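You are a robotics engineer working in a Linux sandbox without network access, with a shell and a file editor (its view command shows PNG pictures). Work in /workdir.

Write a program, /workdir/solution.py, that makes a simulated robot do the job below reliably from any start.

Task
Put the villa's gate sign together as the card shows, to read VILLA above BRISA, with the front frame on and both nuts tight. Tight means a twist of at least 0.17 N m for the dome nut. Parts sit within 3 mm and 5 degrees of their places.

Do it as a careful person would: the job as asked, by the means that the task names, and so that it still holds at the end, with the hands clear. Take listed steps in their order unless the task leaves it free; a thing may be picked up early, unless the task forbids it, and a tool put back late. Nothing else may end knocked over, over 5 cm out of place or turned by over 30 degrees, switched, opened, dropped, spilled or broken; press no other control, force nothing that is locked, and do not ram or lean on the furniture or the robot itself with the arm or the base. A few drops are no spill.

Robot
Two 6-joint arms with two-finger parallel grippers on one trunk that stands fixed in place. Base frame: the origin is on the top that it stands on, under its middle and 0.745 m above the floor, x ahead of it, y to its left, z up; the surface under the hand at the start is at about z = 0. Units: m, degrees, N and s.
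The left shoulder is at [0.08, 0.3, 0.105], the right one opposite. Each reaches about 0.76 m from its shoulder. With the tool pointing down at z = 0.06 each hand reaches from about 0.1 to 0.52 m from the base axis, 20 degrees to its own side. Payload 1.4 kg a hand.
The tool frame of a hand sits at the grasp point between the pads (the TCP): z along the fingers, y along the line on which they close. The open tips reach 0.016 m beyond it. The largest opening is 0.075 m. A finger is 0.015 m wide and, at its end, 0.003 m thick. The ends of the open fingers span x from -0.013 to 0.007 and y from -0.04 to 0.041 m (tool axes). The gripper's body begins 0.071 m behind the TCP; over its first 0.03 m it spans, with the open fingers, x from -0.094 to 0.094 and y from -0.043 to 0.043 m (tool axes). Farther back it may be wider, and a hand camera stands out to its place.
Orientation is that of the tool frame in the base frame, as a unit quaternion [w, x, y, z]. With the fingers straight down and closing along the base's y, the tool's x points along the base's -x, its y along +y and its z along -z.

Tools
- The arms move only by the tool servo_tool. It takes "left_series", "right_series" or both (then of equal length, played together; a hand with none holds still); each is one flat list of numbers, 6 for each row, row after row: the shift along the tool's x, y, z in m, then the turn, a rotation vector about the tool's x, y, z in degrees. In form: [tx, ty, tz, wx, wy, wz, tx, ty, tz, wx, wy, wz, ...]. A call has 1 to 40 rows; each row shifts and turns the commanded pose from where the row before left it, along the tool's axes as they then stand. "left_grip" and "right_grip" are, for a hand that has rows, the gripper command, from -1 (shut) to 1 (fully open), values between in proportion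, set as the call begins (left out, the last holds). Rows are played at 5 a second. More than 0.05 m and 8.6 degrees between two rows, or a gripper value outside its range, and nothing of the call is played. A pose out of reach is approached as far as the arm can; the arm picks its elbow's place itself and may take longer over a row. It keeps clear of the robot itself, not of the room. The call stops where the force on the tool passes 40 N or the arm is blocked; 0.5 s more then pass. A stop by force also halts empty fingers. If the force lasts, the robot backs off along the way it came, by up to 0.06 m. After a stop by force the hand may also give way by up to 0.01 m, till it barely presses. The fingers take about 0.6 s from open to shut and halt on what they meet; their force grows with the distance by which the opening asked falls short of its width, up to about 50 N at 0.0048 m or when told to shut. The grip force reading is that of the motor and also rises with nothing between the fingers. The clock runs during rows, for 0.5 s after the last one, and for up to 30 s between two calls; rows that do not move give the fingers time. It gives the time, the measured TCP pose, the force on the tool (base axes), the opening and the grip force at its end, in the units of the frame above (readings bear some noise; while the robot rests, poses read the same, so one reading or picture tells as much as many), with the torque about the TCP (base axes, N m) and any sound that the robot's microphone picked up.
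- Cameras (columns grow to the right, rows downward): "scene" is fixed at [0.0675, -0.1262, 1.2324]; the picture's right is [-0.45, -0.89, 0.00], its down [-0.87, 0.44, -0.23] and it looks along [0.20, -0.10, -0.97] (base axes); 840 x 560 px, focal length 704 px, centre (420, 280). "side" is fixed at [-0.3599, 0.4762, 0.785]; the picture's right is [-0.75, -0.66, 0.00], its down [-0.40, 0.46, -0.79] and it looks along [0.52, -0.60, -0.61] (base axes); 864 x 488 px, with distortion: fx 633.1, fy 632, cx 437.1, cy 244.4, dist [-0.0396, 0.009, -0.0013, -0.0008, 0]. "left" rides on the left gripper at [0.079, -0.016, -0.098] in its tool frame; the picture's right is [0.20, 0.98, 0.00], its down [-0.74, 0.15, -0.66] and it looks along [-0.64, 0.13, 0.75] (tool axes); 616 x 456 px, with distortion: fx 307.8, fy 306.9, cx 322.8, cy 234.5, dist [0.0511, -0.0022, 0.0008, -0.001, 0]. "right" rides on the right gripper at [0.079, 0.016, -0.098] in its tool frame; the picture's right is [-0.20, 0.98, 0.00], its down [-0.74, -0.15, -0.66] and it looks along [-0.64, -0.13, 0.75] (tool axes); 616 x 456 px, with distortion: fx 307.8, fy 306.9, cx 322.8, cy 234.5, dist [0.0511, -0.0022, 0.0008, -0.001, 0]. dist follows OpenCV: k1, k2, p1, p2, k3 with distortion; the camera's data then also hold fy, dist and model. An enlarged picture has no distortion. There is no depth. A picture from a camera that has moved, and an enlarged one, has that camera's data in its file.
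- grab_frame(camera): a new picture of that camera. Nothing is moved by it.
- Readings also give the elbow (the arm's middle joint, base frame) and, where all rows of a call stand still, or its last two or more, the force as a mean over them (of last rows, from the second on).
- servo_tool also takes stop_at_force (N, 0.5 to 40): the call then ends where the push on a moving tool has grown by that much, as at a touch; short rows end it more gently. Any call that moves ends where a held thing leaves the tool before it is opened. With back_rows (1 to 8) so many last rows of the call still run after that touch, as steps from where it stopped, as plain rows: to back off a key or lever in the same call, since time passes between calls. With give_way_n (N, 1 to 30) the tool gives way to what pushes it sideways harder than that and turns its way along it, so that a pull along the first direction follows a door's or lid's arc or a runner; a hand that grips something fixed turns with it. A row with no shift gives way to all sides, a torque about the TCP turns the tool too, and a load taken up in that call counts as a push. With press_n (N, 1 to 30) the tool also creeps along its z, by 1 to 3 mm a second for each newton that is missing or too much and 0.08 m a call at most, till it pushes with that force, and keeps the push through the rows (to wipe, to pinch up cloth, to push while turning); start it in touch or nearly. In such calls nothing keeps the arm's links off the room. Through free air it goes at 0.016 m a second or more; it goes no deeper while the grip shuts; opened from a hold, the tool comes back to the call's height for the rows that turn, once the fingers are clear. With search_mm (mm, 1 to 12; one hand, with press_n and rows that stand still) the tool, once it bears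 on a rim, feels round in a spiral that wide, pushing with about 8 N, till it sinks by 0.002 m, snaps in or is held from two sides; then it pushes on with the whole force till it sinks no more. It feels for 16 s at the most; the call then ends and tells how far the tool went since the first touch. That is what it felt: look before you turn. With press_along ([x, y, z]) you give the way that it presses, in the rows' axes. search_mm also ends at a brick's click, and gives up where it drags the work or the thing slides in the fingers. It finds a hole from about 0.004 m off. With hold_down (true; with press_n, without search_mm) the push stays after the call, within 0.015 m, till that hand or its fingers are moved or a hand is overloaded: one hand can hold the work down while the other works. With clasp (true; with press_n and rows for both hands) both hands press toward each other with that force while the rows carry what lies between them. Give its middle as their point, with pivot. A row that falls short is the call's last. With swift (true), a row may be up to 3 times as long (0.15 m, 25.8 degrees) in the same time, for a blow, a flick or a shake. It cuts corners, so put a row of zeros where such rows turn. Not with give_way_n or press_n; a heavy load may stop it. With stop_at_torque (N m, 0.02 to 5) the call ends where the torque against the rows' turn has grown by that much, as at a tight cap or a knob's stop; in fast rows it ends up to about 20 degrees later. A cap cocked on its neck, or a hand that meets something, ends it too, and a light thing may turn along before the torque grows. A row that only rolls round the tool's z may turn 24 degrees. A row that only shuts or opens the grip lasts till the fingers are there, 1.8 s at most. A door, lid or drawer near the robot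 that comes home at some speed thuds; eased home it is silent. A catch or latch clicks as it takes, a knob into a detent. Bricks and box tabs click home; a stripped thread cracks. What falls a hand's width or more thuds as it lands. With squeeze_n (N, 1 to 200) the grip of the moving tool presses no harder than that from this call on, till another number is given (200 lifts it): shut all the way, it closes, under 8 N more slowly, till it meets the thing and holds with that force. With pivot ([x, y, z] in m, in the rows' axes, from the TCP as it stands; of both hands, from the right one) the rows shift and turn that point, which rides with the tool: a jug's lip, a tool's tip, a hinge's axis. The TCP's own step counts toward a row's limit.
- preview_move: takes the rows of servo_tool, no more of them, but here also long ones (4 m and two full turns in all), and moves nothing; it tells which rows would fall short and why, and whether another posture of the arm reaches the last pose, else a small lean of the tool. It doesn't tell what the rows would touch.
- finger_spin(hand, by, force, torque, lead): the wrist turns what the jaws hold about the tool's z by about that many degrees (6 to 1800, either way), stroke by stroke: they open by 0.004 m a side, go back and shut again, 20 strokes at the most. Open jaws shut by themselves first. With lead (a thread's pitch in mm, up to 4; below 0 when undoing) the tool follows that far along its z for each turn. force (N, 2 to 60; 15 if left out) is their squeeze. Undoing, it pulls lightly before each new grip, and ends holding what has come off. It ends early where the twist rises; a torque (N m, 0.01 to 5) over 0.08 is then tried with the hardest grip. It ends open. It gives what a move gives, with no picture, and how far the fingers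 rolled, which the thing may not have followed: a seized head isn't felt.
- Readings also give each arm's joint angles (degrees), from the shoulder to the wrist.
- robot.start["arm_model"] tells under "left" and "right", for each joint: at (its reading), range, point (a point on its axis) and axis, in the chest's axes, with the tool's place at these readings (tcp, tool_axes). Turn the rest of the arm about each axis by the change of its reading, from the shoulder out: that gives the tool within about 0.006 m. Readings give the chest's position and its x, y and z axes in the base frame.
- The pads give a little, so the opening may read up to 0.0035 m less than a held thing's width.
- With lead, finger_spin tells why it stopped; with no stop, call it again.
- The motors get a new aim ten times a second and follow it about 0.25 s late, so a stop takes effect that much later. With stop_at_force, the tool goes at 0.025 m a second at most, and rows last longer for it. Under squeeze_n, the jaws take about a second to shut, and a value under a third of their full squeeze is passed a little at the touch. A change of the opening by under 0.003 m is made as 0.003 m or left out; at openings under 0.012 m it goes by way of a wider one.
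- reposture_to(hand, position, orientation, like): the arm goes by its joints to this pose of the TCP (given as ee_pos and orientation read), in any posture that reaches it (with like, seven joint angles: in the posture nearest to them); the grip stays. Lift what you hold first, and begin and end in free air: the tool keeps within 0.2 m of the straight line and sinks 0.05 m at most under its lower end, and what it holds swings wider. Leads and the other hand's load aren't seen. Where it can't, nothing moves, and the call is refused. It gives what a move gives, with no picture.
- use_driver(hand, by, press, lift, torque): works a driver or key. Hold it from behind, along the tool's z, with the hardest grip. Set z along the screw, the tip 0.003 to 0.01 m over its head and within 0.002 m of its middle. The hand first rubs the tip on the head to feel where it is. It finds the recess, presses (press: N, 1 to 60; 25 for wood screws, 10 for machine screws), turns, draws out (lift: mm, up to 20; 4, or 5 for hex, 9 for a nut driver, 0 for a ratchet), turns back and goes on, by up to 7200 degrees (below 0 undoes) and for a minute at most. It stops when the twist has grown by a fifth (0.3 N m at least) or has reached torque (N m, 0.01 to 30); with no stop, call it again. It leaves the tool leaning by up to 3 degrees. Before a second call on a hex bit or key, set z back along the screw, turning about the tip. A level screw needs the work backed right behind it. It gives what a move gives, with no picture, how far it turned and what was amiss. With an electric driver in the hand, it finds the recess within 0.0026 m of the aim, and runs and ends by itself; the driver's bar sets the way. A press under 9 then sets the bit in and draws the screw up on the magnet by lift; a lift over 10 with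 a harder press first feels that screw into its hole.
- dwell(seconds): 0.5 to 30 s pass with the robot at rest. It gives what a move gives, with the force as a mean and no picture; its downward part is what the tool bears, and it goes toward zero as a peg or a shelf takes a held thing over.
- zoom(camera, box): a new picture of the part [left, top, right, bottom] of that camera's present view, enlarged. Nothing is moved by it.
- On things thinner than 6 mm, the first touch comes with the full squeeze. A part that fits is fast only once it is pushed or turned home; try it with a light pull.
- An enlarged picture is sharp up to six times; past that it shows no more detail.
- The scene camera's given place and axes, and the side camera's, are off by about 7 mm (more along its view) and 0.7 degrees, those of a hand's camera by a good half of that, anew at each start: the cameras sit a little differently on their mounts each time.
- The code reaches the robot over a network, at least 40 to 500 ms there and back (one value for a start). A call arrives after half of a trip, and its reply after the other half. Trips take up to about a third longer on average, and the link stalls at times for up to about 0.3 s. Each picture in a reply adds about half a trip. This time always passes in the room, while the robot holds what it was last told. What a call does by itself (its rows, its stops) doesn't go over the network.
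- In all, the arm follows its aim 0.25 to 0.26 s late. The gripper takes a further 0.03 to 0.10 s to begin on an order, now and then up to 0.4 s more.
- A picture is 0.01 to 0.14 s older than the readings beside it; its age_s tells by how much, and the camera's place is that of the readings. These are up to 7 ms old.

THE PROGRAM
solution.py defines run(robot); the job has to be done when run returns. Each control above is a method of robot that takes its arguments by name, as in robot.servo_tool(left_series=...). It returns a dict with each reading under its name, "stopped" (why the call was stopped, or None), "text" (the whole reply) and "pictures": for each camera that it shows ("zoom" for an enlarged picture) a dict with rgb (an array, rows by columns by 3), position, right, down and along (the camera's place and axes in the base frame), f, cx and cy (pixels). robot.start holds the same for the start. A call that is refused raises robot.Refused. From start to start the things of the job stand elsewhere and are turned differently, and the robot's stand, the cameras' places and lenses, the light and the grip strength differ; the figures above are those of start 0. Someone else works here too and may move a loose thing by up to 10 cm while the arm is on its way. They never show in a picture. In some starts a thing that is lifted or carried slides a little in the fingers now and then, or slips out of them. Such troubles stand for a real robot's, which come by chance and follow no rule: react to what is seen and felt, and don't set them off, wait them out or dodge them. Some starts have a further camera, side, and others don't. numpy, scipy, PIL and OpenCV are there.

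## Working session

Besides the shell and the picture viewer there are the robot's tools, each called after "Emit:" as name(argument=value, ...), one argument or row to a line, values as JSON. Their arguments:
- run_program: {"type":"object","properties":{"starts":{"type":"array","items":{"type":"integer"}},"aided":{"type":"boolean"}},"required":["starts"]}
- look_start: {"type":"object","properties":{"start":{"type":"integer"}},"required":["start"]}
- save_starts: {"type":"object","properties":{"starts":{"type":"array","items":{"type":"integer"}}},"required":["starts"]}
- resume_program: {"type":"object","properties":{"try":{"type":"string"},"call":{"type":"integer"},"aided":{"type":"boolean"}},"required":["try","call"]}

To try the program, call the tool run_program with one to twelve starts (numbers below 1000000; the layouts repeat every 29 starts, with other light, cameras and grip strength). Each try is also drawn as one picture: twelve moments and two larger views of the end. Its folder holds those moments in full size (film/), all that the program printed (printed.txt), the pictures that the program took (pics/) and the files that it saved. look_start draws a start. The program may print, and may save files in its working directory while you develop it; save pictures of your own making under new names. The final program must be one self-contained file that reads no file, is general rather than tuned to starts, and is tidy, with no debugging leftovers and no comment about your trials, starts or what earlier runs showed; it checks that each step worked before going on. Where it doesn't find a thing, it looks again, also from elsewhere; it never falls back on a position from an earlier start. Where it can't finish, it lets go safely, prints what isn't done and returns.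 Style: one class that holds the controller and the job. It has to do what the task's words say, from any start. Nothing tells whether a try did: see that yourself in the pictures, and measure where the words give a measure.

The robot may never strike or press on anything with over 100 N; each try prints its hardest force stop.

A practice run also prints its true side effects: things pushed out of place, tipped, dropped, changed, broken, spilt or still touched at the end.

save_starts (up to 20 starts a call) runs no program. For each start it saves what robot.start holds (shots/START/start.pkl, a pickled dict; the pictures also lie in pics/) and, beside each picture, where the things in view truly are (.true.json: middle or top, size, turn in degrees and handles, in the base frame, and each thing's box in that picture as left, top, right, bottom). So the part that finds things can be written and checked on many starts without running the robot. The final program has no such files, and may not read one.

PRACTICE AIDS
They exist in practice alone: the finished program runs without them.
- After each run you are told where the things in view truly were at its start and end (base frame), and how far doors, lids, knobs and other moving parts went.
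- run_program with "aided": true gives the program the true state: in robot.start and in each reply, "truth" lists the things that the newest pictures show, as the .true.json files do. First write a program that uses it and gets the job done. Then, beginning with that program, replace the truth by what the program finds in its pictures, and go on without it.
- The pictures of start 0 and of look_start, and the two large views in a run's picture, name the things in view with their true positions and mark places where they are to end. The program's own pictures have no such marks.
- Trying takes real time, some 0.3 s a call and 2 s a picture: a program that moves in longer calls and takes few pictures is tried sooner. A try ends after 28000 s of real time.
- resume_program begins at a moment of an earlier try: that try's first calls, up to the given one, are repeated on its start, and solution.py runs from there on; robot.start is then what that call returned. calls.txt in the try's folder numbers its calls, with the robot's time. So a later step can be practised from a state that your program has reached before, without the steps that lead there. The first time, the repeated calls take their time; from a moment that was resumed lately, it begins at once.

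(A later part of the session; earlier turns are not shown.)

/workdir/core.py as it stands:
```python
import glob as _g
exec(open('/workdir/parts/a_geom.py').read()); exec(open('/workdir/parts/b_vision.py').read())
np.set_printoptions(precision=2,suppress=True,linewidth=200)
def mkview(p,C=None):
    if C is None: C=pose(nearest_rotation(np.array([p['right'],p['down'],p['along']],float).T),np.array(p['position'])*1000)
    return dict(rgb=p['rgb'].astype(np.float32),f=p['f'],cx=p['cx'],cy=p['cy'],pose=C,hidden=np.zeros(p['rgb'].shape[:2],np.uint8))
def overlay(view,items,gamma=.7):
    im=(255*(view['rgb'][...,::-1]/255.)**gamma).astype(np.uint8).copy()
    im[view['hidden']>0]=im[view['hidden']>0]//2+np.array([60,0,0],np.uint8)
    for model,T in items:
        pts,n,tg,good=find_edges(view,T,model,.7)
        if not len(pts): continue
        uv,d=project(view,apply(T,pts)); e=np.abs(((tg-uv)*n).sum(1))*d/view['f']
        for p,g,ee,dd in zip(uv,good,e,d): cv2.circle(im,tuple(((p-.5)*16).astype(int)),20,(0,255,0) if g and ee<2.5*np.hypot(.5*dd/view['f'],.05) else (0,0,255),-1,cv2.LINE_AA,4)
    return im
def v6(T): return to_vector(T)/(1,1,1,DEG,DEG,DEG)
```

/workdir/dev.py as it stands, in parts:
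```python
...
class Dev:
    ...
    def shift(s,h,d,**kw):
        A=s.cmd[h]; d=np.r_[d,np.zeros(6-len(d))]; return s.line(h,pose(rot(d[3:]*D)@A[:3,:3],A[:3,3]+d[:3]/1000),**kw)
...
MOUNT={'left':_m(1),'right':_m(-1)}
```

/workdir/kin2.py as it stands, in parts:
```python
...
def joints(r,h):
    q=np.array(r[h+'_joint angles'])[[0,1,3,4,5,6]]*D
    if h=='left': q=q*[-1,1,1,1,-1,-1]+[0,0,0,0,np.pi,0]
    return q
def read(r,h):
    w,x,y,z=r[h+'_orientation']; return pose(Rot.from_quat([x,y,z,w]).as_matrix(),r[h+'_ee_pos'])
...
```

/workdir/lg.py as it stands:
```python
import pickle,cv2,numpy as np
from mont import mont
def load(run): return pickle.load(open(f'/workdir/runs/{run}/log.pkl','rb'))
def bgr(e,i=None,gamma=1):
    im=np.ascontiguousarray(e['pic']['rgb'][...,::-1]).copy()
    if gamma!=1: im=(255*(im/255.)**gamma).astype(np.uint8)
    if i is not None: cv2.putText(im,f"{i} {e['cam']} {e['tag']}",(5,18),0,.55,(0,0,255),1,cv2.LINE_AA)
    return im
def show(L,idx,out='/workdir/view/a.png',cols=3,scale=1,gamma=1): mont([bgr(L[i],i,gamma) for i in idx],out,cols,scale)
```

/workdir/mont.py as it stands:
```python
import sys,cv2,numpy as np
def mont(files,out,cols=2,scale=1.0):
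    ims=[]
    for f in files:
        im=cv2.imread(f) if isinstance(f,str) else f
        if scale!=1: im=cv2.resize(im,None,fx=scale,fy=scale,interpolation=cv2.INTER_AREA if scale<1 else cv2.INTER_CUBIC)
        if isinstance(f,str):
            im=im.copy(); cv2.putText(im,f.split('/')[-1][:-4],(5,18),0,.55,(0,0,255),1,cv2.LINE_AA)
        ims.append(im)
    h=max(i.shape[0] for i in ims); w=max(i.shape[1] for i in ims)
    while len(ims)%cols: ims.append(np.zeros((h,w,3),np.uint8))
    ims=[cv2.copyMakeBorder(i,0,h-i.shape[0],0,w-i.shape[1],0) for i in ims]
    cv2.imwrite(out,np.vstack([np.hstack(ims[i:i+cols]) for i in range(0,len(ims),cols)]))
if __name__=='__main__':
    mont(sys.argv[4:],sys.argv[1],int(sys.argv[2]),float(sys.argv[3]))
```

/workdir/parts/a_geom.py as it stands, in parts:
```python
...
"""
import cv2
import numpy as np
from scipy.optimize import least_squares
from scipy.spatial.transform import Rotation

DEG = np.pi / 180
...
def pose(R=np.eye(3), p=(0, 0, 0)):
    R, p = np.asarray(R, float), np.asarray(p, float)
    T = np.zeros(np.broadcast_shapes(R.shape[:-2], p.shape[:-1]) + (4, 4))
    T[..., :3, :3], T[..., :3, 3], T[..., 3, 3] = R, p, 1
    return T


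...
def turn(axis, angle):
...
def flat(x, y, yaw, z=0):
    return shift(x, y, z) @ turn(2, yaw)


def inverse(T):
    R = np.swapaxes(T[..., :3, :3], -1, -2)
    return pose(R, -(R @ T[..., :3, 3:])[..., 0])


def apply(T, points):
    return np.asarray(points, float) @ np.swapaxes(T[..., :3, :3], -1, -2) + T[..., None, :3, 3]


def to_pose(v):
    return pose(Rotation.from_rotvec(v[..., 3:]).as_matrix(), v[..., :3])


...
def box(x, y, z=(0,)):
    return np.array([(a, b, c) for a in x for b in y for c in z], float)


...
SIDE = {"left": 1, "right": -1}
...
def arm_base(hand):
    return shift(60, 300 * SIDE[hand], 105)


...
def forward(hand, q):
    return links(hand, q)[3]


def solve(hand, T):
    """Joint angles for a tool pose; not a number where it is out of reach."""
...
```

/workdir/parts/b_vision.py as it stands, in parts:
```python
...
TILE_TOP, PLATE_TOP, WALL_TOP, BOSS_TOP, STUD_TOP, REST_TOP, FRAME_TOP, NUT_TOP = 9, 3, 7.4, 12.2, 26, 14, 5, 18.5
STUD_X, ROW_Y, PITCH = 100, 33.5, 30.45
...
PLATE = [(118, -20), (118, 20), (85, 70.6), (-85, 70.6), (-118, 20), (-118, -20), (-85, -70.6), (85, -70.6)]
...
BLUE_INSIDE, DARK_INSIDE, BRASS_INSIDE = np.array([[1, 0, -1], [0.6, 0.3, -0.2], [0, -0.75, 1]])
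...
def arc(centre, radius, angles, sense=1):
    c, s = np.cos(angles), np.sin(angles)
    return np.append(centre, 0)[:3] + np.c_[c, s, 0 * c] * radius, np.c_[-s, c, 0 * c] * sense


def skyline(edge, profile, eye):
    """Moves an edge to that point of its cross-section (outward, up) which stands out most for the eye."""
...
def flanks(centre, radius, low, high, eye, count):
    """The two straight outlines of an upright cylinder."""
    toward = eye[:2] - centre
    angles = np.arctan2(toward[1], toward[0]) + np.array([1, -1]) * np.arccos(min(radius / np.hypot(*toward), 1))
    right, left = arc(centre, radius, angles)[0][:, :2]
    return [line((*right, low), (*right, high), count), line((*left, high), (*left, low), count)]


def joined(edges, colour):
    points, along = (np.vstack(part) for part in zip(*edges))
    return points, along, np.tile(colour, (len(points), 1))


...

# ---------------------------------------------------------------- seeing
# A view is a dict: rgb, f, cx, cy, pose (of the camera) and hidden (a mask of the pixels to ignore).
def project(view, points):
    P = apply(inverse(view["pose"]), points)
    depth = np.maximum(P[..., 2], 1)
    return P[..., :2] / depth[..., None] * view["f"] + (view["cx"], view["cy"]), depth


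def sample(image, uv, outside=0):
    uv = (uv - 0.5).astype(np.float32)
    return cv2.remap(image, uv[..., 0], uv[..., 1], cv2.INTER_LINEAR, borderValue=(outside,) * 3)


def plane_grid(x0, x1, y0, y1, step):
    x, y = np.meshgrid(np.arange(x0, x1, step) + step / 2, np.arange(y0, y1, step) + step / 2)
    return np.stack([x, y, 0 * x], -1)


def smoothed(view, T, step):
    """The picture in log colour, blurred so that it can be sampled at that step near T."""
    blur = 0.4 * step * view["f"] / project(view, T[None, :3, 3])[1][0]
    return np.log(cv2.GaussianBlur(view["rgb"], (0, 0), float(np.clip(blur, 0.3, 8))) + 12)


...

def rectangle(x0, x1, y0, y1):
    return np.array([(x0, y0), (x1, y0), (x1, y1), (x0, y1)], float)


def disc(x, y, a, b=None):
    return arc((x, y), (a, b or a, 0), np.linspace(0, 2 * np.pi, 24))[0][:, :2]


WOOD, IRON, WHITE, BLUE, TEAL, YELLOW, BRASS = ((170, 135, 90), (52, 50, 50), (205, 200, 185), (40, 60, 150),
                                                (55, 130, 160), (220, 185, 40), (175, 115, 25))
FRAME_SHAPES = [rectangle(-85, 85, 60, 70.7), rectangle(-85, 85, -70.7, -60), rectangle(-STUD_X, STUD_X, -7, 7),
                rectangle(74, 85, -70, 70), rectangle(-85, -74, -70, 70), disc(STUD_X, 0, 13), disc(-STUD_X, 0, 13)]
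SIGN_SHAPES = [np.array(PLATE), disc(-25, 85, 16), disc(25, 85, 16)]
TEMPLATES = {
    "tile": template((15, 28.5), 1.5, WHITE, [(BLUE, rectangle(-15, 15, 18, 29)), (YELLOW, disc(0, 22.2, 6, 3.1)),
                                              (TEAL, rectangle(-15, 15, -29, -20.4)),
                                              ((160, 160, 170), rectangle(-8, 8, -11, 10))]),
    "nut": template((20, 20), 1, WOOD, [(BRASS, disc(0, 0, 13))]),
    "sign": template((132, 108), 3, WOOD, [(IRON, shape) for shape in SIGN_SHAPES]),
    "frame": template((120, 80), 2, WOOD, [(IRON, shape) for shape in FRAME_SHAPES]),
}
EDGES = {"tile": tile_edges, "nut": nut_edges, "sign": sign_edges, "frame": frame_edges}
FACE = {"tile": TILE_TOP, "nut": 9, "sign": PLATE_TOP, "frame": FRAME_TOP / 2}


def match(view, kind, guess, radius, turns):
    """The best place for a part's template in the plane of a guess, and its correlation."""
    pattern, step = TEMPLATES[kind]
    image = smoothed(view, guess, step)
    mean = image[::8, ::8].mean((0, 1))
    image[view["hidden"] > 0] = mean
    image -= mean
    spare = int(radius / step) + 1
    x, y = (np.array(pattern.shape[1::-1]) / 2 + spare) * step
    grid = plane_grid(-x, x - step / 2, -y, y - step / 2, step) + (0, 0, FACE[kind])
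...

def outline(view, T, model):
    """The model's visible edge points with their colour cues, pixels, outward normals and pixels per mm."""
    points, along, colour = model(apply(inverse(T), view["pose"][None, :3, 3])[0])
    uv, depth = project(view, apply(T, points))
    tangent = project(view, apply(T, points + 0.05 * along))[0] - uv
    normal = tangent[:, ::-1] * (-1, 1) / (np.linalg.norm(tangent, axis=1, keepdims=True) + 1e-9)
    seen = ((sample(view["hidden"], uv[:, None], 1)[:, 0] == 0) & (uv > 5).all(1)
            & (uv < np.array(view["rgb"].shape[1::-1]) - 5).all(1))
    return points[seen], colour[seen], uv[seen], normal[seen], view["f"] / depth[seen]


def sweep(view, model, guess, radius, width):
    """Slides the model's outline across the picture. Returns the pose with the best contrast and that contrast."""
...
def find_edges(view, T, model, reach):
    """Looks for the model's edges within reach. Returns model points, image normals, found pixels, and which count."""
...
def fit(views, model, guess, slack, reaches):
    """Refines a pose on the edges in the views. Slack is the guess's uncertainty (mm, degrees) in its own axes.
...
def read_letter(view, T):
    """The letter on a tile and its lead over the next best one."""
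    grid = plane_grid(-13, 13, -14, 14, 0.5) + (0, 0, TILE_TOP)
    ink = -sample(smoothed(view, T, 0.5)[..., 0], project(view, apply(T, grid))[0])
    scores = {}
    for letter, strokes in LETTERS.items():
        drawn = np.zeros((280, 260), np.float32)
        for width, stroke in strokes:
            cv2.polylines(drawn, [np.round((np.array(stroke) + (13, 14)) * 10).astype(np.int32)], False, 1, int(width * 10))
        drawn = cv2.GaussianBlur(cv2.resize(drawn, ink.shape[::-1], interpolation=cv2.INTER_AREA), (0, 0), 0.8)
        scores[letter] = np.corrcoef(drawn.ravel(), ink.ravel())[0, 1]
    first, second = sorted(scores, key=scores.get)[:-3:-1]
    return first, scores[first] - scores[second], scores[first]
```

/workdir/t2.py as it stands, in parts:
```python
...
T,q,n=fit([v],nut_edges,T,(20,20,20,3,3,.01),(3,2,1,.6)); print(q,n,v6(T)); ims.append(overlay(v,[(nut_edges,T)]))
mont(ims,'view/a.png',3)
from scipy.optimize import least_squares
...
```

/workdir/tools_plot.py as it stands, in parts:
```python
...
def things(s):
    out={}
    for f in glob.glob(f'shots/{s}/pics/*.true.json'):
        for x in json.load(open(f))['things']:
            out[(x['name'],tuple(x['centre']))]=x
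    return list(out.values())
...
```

```bash
cd /workdir && cat > e3.py <<'E'
from lg import *; from kin2 import *
np.set_printoptions(precision=2,suppress=True,linewidth=200)
for run in ('007_start16','007_start8'):
    L=load(run)
    for e in L:
        h=e['cam']
        if h=='scene': continue
        q=ik(h,read(e['read'],h)); print(h[0],np.round(q/D).astype(int),dif(e['cmd'][h],read(e['read'],h)),(q-ik(h,e['cmd'][h]))/D,(joints(e['read'],h)-q)/D if e['n']%5==0 else '')
E
python3 e3.py | sed -n '1,8p;12,22p;24,32p'; head -30 runs/007_start8/calls.txt | cut -c1-150
```

```text
l [100   1  89  85  90   0] [ 0.34  3.77  0.92 -0.05  0.14 -0.25] [-0.32  0.87 -1.09  0.25 -0.15 -0.06] 
r [-100    0   89   85   90    0] [ 0.94 -2.17  0.92 -0.13 -0.02  0.01] [ 0.25  0.37 -0.59  0.1  -0.02  0.24] 
l [ 92   0 116  67 100 -70] [-1.6   0.5   2.43  0.36  0.4  -0.16] [ 0.1  -0.31 -0.41  0.38 -0.4   0.24] 
l [ 67  -7 117  69  92  99] [-0.8   1.4   1.69  0.02 -0.19  0.17] [ 0.42  0.1  -0.5   0.31  0.16  0.25] 
l [ 78   5 113  60  90 -13] [ 0.5   2.5   3.1   0.32 -0.17 -0.29] [ 0.02  0.06 -0.84  0.44  0.1   0.32] 
l [ 28  27  84  71  95 -75] [ 1.1   3.1   3.61  0.36 -0.07 -0.25] [ 0.2   0.29 -1.34  0.86 -0.3   0.44] 
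l [ 16  23  88  70  97 101] [ 2.5   0.7   3.26  0.14 -0.43  0.14] [-0.01  0.06 -0.82  0.3  -0.02 -0.16] [-0.02  0.07 -0.04  0.06 -0.05 -0.03]
l [19 20 92 55 96 24] [ 0.6  -0.6   1.28 -0.3   0.06 -0.48] [ 0.    0.19 -0.57  0.57  0.37  0.42] 
l [-54  43  54  75  95  32] [ 0.3   1.6   2.28 -0.11 -0.06  0.27] [ 0.16 -0.45  0.25  0.06 -0.   -0.12] 
l [-51  45  52  79  84 -54] [-0.8   0.5   1.62 -0.24  0.01 -0.26] [ 0.01 -0.5   0.51 -0.22  0.18  0.26] 
l [-46  41  63  76  93 -94] [ 0.5   0.1  -2.14  0.62  0.2  -0.26] [-0.05  0.84 -1.    0.76 -0.29  0.21] 
r [ 15  13  97  71  91 -40] [ 1.3   0.4   4.09  0.04 -0.49 -0.36] [ 0.01 -0.22 -0.73  0.47  0.08  0.37] [ 0.    0.02  0.02 -0.02 -0.02 -0.09]
r [ 10   6 104  63  85 -37] [ 1.4   0.    2.01 -0.31 -0.12  0.24] [ 0.14  0.19 -0.66  0.42  0.31 -0.14] 
r [10 23 90 75 91 -6] [-2.1   0.8   0.63  0.24 -0.04  0.29] [ 0.14 -0.54  0.58 -0.13 -0.21 -0.19] 
r [ 14  -9 119  67  83 106] [ 1.   -2.    1.95 -0.25 -0.57  0.05] [-0.28 -0.38 -0.18  0.1   0.37 -0.35] [-0.07 -0.05  0.13 -0.13 -0.08 -0.08]
r [ 33   8 107  66  91 -26] [ 0.4   0.6   2.56  0.3  -0.36 -0.47] [-0.04 -0.36 -0.27  0.16 -0.06  0.43] 
r [ 33  -3 115  67  83 -89] [ 0.7  -1.    3.94  0.08 -0.41 -0.22] [-0.16 -0.47 -0.44  0.52  0.16  0.05] 
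r [35 28 81 73 87 53] [ 0.7   0.9   3.1   0.23 -0.29 -0.09] [ 0.03 -0.2  -0.46  0.28 -0.03  0.13] 
r [ 35  18  95  67  92 103] [ 1.2  -1.2   2.53  0.44 -0.2  -0.1 ] [-0.39 -0.42  0.02 -0.03 -0.24 -0.29] 
l [100   0  90  85  90   0] [-0.16  1.17 -0.48  0.2   0.07 -0.01] [-0.03  0.04  0.05 -0.3  -0.03 -0.02] 
r [-100    0   90   85   90    0] [ 1.04 -1.47 -0.38  0.12  0.04  0.01] [ 0.31  0.36 -0.26  0.01  0.09  0.3 ] 
l [-20  27  77  77  89  48] [ 0.1   0.7   1.05 -0.19  0.17  0.02] [ 0.2   0.06 -0.35  0.38  0.23  0.19] 
l [-16  28  77  74  90  17] [-0.7  -1.   -0.61  0.26  0.22 -0.3 ] [-0.28  0.18 -0.08  0.18 -0.2   0.03] 
l [ -8  18  97  64  89 -99] [ 0.2  -1.6   3.1  -0.17 -0.5  -0.3 ] [-0.2  -0.46 -0.07  0.01  0.1   0.1 ] 
l [  -4  -10  126   62   95 -107] [ 1.3  -0.9   3.61  0.33 -0.48 -0.14] [-0.45 -0.29 -0.65  0.45 -0.36 -0.3 ] 
l [-28  -8 123  64  87 103] [ 1.   -0.3   0.96 -0.1  -0.15  0.05] [ 0.06  0.02 -0.24  0.03  0.02  0.01] [ 0.09  0.03 -0.    0.03  0.11  0.08]
l [-22  -3 119  60  96  64] [ 2.   -1.5   3.16  0.14 -0.45 -0.18] [-0.35  0.02 -0.74  0.33 -0.31 -0.15] 
r [ 23 -26 136  57  97  28] [ 0.1   0.8  -0.12 -0.01  0.27  0.01] [ 0.13  0.38 -0.2   0.08 -0.07  0.14] 
1 4.5 s servo_tool
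2 4.8 s zoom
3 9.4 s servo_tool
4 9.6 s zoom
5 9.9 s zoom
6 11.1 s servo_tool
7 16.2 s servo_tool
8 17.3 s servo_tool
9 17.5 s zoom
10 18.5 s servo_tool
11 20.2 s servo_tool
12 21.5 s servo_tool
13 21.7 s zoom
14 22.9 s servo_tool
15 26.8 s servo_tool
16 28.1 s servo_tool
17 28.4 s zoom
18 29.6 s servo_tool
19 31.1 s servo_tool
20 32.4 s servo_tool
21 32.6 s zoom
22 33.8 s servo_tool
23 40.5 s servo_tool
24 41.8 s servo_tool
25 42.0 s zoom
26 43.2 s servo_tool
27 45.1 s servo_tool
28 46.4 s servo_tool
29 46.6 s zoom
30 48.0 s servo_tool
```

```bash
cd /workdir
python3 - <<'E'
s=open('parts/b_vision.py').read()
a=s.index("def smoothed("); b=s.index("def outline(")
new='''def colours(view, grid):
    """Log brightness, redness and blueness at the points of a grid; not a number where they are not in view."""
    uv, depth = project(view, grid)
    blur = 0.4 * np.linalg.norm(grid[0, 1] - grid[0, 0]) * view["f"] / np.median(depth)
    image = cv2.GaussianBlur(view["rgb"], (0, 0), float(np.clip(blur, 0.3, 8)))
    image[view["hidden"] > 0] = np.nan
    return np.log(sample(image, uv, np.nan) + 12) @ TONES


def hide(view, blocks):
    for block in blocks:
        hull = cv2.convexHull(np.clip(project(view, block)[0], -9999, 9999).astype(np.int32))
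        cv2.fillConvexPoly(view["hidden"], hull, 1)


@lru_cache(maxsize=None)
def template(kind, degrees):
    half, step, _, shapes = LOOKS[kind]
    count = 4 * round(half / step)
    image = np.full((2 * count, 2 * count, 3), WOOD, np.float32)
    for colour, polygon in shapes:
        corners = polygon @ turn(2, degrees * DEG)[:2, :2].T * 4 / step + count - 0.5
        cv2.fillPoly(image, [np.round(corners).astype(np.int32)], colour)
    return np.log(cv2.resize(image, None, fx=0.25, fy=0.25, interpolation=cv2.INTER_AREA) + 12) @ TONES


def spot(view, kind, z, bounds):
    """Places within bounds (x0, x1, y0, y1) that look like a part, best first, as (likeness, pose)."""
    half, step, angles, _ = LOOKS[kind]
    grid = plane_grid(*np.add(bounds, (-half, half, -half, half)), step) + (0, 0, z + FACE[kind])
    image = colours(view, grid)
    if np.isnan(image).all():
        return []
    image = np.nan_to_num(image - np.nanmedian(image, (0, 1)))
    pattern = template(kind, 0)
    size, ones = len(pattern), np.ones(pattern.shape[:2], np.float32)
    total = [cv2.matchTemplate(image[..., i], ones, cv2.TM_CCORR) for i in range(3)]
    spread = cv2.matchTemplate((image ** 2).sum(-1), ones, cv2.TM_CCORR) - sum(t * t for t in total) / ones.size
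    scores = np.stack([cv2.matchTemplate(image, template(kind, angle), cv2.TM_CCOEFF) for angle in angles])
    best = 2 * scores.max(0) / (spread + pattern.var((0, 1)).sum() * ones.size)
    peaks = np.argwhere((best == cv2.dilate(best, np.ones((size // 2 | 1,) * 2))) & (best > 0.25))
    found = [(best[j, i], flat(*grid[j, i, :2] + (size - 1) * step / 2, angles[scores[:, j, i].argmax()] * DEG, z))
             for j, i in peaks]
    return sorted(found, key=lambda item: -item[0])


'''
s=s[:a]+new+s[b:]
a=s.index("# ---------------------------------------------------------------- seeing")
looks='''def rectangle(x0, x1, y0, y1):
    return np.array([(x0, y0), (x1, y0), (x1, y1), (x0, y1)], float)


def disc(x, y, a, b=None):
    return arc((x, y), (a, b or a, 0), np.linspace(0, 2 * np.pi, 24))[0][:, :2]


def prism(polygon, low, high):
    return np.vstack([np.c_[polygon, np.full(len(polygon), z)] for z in (low, high)])


WOOD, IRON, WHITE, BLUE, TEAL, YELLOW, BRASS = ((160, 128, 90), (52, 50, 50), (185, 180, 165), (35, 55, 125),
                                                (60, 115, 135), (190, 160, 40), (135, 90, 30))
TONES = np.array([[0.17, 1, 0], [0.17, -1, -1], [0.17, 0, 1]], np.float32)
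TILE_SHAPE = rectangle(-15, 15, -29, 29)
FRAME_SHAPES = [rectangle(-85, 85, 60, 70.7), rectangle(-85, 85, -70.7, -60), rectangle(-STUD_X, STUD_X, -7, 7),
                rectangle(74, 85, -70, 70), rectangle(-85, -74, -70, 70), disc(STUD_X, 0, 13), disc(-STUD_X, 0, 13)]
REST_SHAPES = [rectangle(47, 61, -78, 78), rectangle(-61, -47, -78, 78)]
SIGN_SHAPES = [np.array(PLATE, float), disc(-25, 85, 16), disc(25, 85, 16)]
# For each kind of part: half the size of its template, the step, the turns to try, and the coloured polygons.
LOOKS = {
    "tile": (35, 2.5, range(0, 360, 10), [(WHITE, TILE_SHAPE), (BLUE, rectangle(-15, 15, 18, 29)),
                                          (YELLOW, disc(0, 22.2, 6, 3.1)), (TEAL, rectangle(-15, 15, -29, -20.4)),
                                          ((140, 140, 150), rectangle(-8, 8, -11, 10))]),
    "nut": (22, 2, [0], [(BRASS, disc(0, 0, 13))]),
    "sign": (130, 5, range(0, 360, 6), [(IRON, shape) for shape in SIGN_SHAPES]),
    "frame": (116, 4, range(-180, 0, 4), [(IRON, shape) for shape in FRAME_SHAPES + REST_SHAPES]),
}
EDGES = {"tile": tile_edges, "nut": nut_edges, "sign": sign_edges, "frame": frame_edges}
FACE = {"tile": TILE_TOP, "nut": 9, "sign": PLATE_TOP, "frame": FRAME_TOP / 2}


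'''
s=s[:a]+looks+s[a:]
s=s.replace("""    ink = -sample(smoothed(view, T, 0.5)[..., 0], project(view, apply(T, grid))[0])
""","""    tones = colours(view, apply(T, grid))
    ink = np.nan_to_num(np.nanmean(tones[..., 0]) - tones[..., 0]) if np.isfinite(tones).any() else 0 * grid[..., 0]
""")
open('parts/b_vision.py','w').write(s)
s=open('parts/a_geom.py').read().replace('import cv2\n','from functools import lru_cache\n\nimport cv2\n').replace("from scipy.optimize import least_squares\n",""); open('parts/a_geom.py','w').write(s)
E
cat > t4.py <<'E'
from core import *; import pickle,json,time
from tools_plot import things
N={'tile':'letter tile','nut':'dome nut','sign':'sign back','frame':'front frame'}
def sview(s):
    d=pickle.load(open(f'shots/{s}/start.pkl','rb')); return mkview(d['pictures']['scene'])
if __name__=='__main__':
  for s in range(0,29,2):
    v=sview(s); th=things(s); out=f'{s:2d}'; t=time.time()
    for k in N:
        f=spot(v,k,14*(k=='frame'),(-50,640,-740,740)); c=np.array([x['centre'][:2] for x in th if x['name']==N[k]]).reshape(-1,2)*1000
        out+=f' |{k[0]}{len(c)} '+' '.join((f'{sc*100:.0f}' if len(c) and np.linalg.norm(c-T[:2,3],axis=1).min()<42 else f'({sc*100:.0f})') for sc,T in f[:{'tile':12,'nut':4}.get(k,2)])
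    print(out,round(time.time()-t,1))
E
python3 t4.py
```

```text
 0 |t10 80 80 79 76 76 75 73 64 (39) (37) 36 (34) |n2 73 73 (39) (37) |s1 70 (62) |f1 56 (39) 2.0
 2 |t10 75 74 72 71 68 65 65 51 (34) (30) (29) (29) |n2 71 70 (35) (34) |s1 94 (53) |f1 (46) (30) 2.0
 4 |t10 74 73 73 70 69 67 65 63 59 (37) 35 (30) |n2 72 63 (45) (43) |s0 (93) (67) |f1 (47) (33) 2.1
 6 |t10 81 80 80 80 79 79 79 76 75 73 41 (38) |n2 69 67 (34) (34) |s1 (66) 64 |f1 60 (33) 2.0
 8 |t10 83 82 82 82 81 81 81 76 76 75 (43) (41) |n2 67 (36) (35) 34 |s0 (96) (62) |f1 52 (46) 2.0
10 |t10 80 80 80 79 78 76 74 64 56 (38) (38) (36) |n2 71 66 (37) (35) |s1 94 (54) |f1 (49) (30) 1.9
12 |t10 81 79 79 77 77 72 69 67 65 37 (36) 34 |n2 72 71 (34) (33) |s1 86 (66) |f1 53 (47) 1.9
14 |t10 83 81 81 81 80 77 74 73 73 (45) 44 (44) |n2 73 65 (41) (39) |s0 (92) (68) |f1 (47) (33) 1.9
16 |t10 85 83 82 81 81 79 79 79 79 78 44 (43) |n2 70 39 (38) (35) |s1 90 (68) |f1 59 (46) 1.9
18 |t10 79 77 76 75 73 60 41 38 (38) 36 (35) (34) |n2 68 61 (38) (35) |s0 (96) (65) |f1 49 (47) 1.9
20 |t10 83 83 80 79 77 69 62 59 54 43 (38) 36 |n2 70 (39) (35) (34) |s1 71 (69) |f1 58 (38) 1.9
22 |t10 82 79 79 79 76 76 76 72 54 40 (35) 34 |n2 76 74 (45) (37) |s0 (93) (53) |f1 (46) 42 1.9
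24 |t10 83 81 81 80 76 75 64 54 41 (39) 36 36 |n2 71 66 (41) (38) |s1 80 (68) |f1 58 (43) 1.9
26 |t10 84 78 77 77 75 74 72 56 39 34 (33) (33) |n2 69 63 (39) (38) |s1 93 (56) |f1 (47) (31) 1.9
28 |t10 78 74 73 73 72 72 70 66 46 44 (31) (30) |n2 60 (44) (43) (42) |s1 94 (59) |f1 (47) 44 2.0
```

```bash
cd /workdir && cat > t5.py <<'E'
from t4 import *; from mont import mont; import sys
ims=[]
for s in (1,10,15,17,22,27):
    v=sview(s); g=plane_grid(-200,760,-860,860,4); t=colours(v,g); core=t[140:290,75:170]; w=np.nanmedian(core,(0,1)); t=np.nan_to_num(t-w); print(s,w)
    rgb=sample(v['rgb'],project(v,g)[0])[...,::-1].astype(np.uint8)
    f=lambda a:np.ascontiguousarray(np.swapaxes(a,0,1)[::-1,::-1])
    ims+=[f(rgb)]+[f(cv2.applyColorMap(np.clip(128+t[...,i]*k,0,255).astype(np.uint8),cv2.COLORMAP_JET)) for i,k in((0,200),(1,300),(2,300))]
mont(ims,'view/a.png',4)
E
python3 t5.py
```

```text
1 [ 2.41  0.22 -0.36]
10 [ 2.55  0.28 -0.39]
15 [ 2.38  0.09 -0.24]
17 [ 2.43  0.15 -0.25]
22 [ 2.33  0.2  -0.31]
27 [ 2.48  0.12 -0.23]
```

View /workdir/view/a.png

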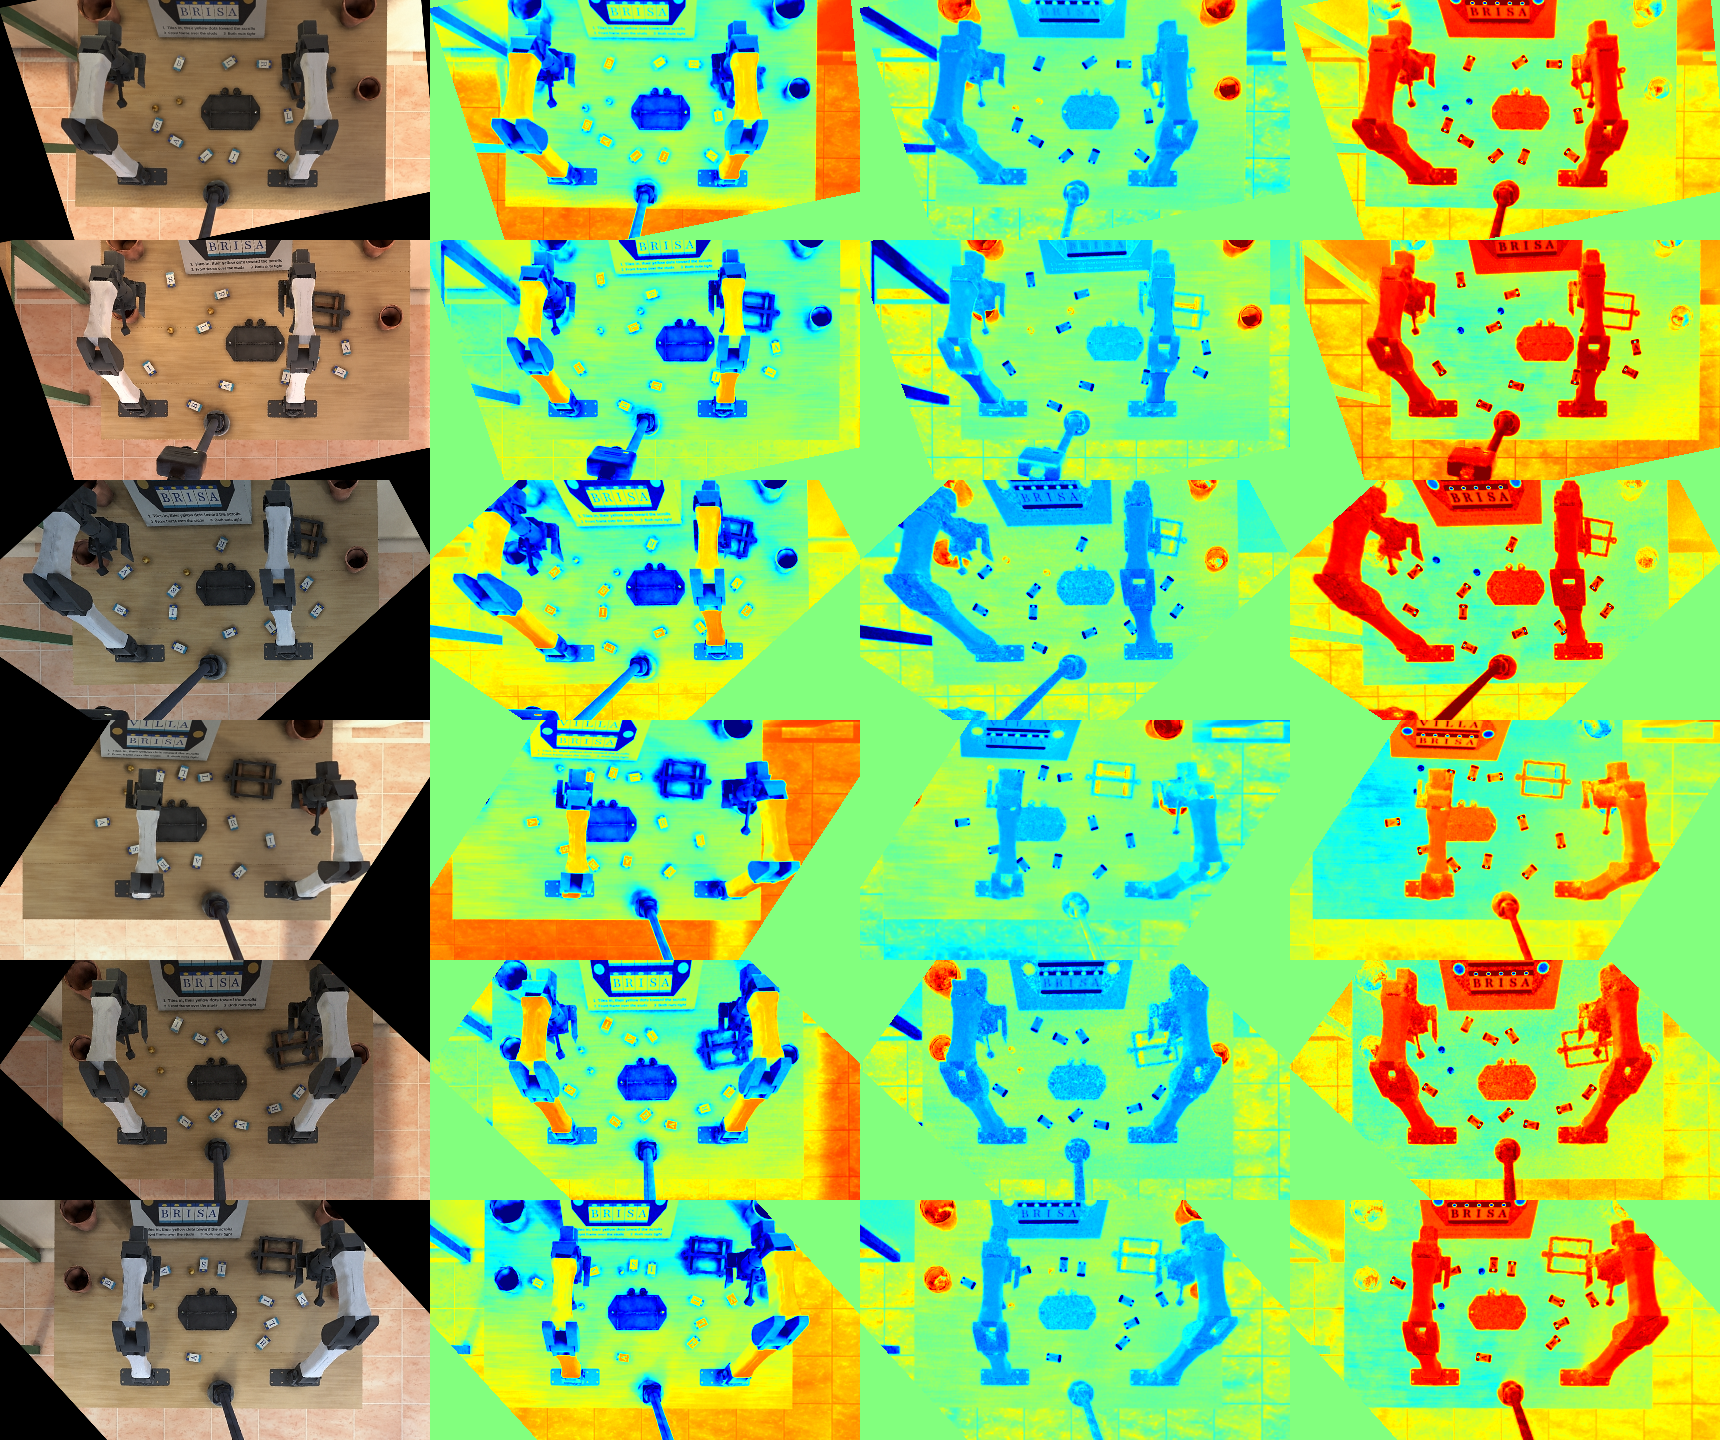

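```bash
cd /workdir && python3 - <<'E'
from core import *; from lg import *; import pickle, kin2
L=load('005_start16'); ims=[bgr(L[i],i,.6) for i in (40,44)]
for s in (0,4):
    d=pickle.load(open(f'shots/{s}/start.pkl','rb'))
    if 'side' not in d['pictures']: continue
    v=mkview(d['pictures']['side']); im=(255*(v['rgb'][...,::-1]/255)**.6).astype(np.uint8); im=cv2.resize(im,None,fx=3,fy=3,interpolation=cv2.INTER_CUBIC)
    for h in ('left','right'):
        T=kin2.read(d,h); T[:3,3]*=1000; P=apply(T,np.vstack([box((-94,94),(-43,43),(-71,-101)),[(79,-16*SIDE[h],-98),(0,0,0)]])); uv=project(v,P)[0]*3
        for k,p in enumerate(uv): cv2.circle(im,tuple(p.astype(int)),4,(0,0,255) if k<8 else (0,255,0),-1)
        ims.append(cv2.getRectSubPix(im,(616,456),tuple(uv.mean(0))))
mont(ims,'view/a.png',3)
E
```

```text
(no output)
```

View /workdir/view/a.png

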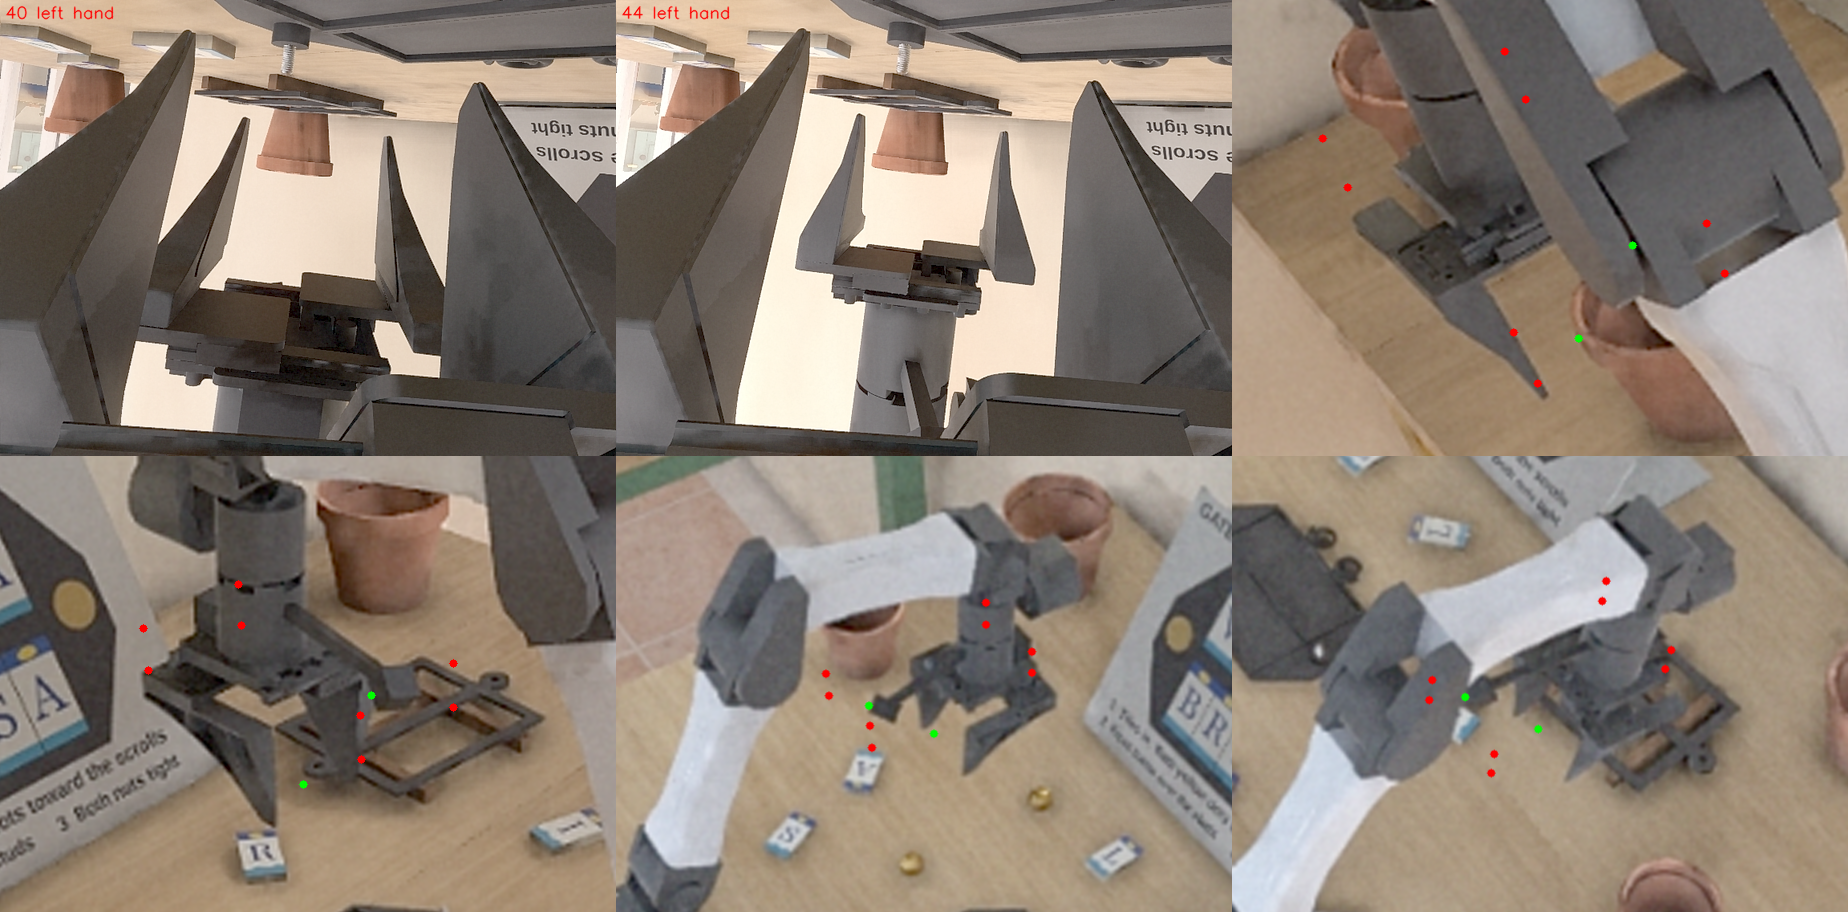

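```bash
cd /workdir && cat > e4.py <<'E'
from core import *; import core; from lg import *; import kin2
from dev import MOUNT
from scipy.optimize import least_squares
MM={h:pose(M[:3,:3],M[:3,3]*1000) for h,M in MOUNT.items()}
L=load('007_start16'); h='left'; v=mkview(L[0]['pic'],MM[h]); T,q,n=fit([v],finger_edges,sweep(v,finger_edges,np.eye(4),10,1.2)[0],(5,5,5,.3,.3,.3),(4,2,1,.5)); M=inverse(T)@MM[h]
p=np.array([-0.2,0.2,0.7,2.1,-1.2,1.6,10.1,-3.,-2.3,0.2,-0.8,-0.1,0.2,-0.1,-0.8,-0.,-0.2,0.1])
def model(q):
    B=arm_base(h); return B@to_pose(p[6:12]*(1,1,1,DEG,DEG,DEG))@inverse(B)@forward(h,q+p[:6]*DEG)@to_pose(p[12:18]*(1,1,1,DEG,DEG,DEG))
V=[]
for e in [e for e in L if e['tag']=='dome nut']+[load('005_start16')[39]]:
    R=kin2.read(e['read'],h); R[:3,3]*=1000; R=model(solve(h,R)); v=mkview(e['pic'],R@M); g=e.get('thing',dict(centre=[.399,.301]))['centre']
    T,sc=sweep(v,nut_edges,flat(g[0]*1000,g[1]*1000,0),6,.8); V.append([v,T,g])
def mk(a):
    prof=[(a[0]-.5,0),(a[0],.5),(a[1],1.6),(a[1],a[2]),(a[0],a[3]-.5),(a[0]-.5,a[3])]+[(a[4]*np.cos(t),a[3]+(18.5-a[3])*np.sin(t)) for t in (.2,.5,.8,1.1,1.4)]
    ring=arc((0,0),0,np.linspace(0,2*np.pi,56,endpoint=False))
    return lambda eye:joined([skyline(ring,prof,eye)]+flanks(np.zeros(2),a[1],1.6,a[2],eye,8),BRASS_INSIDE)
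a=np.array([12,12.4,10.4,12,10.7])
for it in range(5):
    m=mk(a); obs=[]
    for x in V:
        x[1],sh,n=fit([x[0]],m,x[1],(5,5,.3,.01,.01,.01),(1.5,1,.6))
        eye=apply(inverse(x[1]),x[0]['pose'][None,:3,3])[0]; pts,nn,tg,good=find_edges(x[0],x[1],m,.8); allp=m(eye)[0]; idx=[np.linalg.norm(allp-q,axis=1).argmin() for q in pts]; obs.append((eye,np.array(idx)[good],nn[good],tg[good]))
        if it==4: print(round(sh,2),n,v6(x[1])[:3],x[2])
    def res(z):
        m=mk(z[:5]); out=[(z[:5]-[12,12.4,10.4,12,10.7])/1]
        for k,(x,(eye,idx,nn,tg)) in enumerate(zip(V,obs)):
            d=z[5+3*k:8+3*k]; uv,dep=project(x[0],apply(x[1],m(eye)[0][idx]+d)); out+=[((tg-uv)*nn).sum(1)*dep/x[0]['f']/.15,[(x[1][2,3]+d[2])/.7]]
        return np.concatenate(out)
    r=least_squares(res,np.r_[a,np.zeros(3*len(V))],loss='soft_l1'); a=r.x[:5]; print(a)
    for k,x in enumerate(V): x[1]=x[1]@shift(*r.x[5+3*k:8+3*k])
mont([overlay(x[0],[(mk(a),x[1])])[60:440,100:560] for x in V],'view/a.png',4)
E
python3 e4.py
```

```text
[12.2  12.58 10.17 11.67 11.04]
[12.25 12.59 10.22 11.77 10.64]
[12.56 12.9   9.44 11.82 10.04]
[12.54 12.89  9.62 11.84  9.63]
0.53 38 [412.52 422.81  -4.88] [0.414, 0.422, 0.009]
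0.9 65 [413.67 422.13   2.28] [0.414, 0.422, 0.009]
0.79 57 [413.22 423.09   1.65] [0.414, 0.422, 0.009]
0.53 38 [397.95 303.23  -5.13] [0.399, 0.301, 0.009]
0.89 64 [398.77 301.16   0.48] [0.399, 0.301, 0.009]
0.85 61 [397.71 301.98   0.66] [0.399, 0.301, 0.009]
0.79 49 [398.4  300.75   0.31] [0.399, 0.301]
[12.54 12.92  9.09 11.86  9.61]
```

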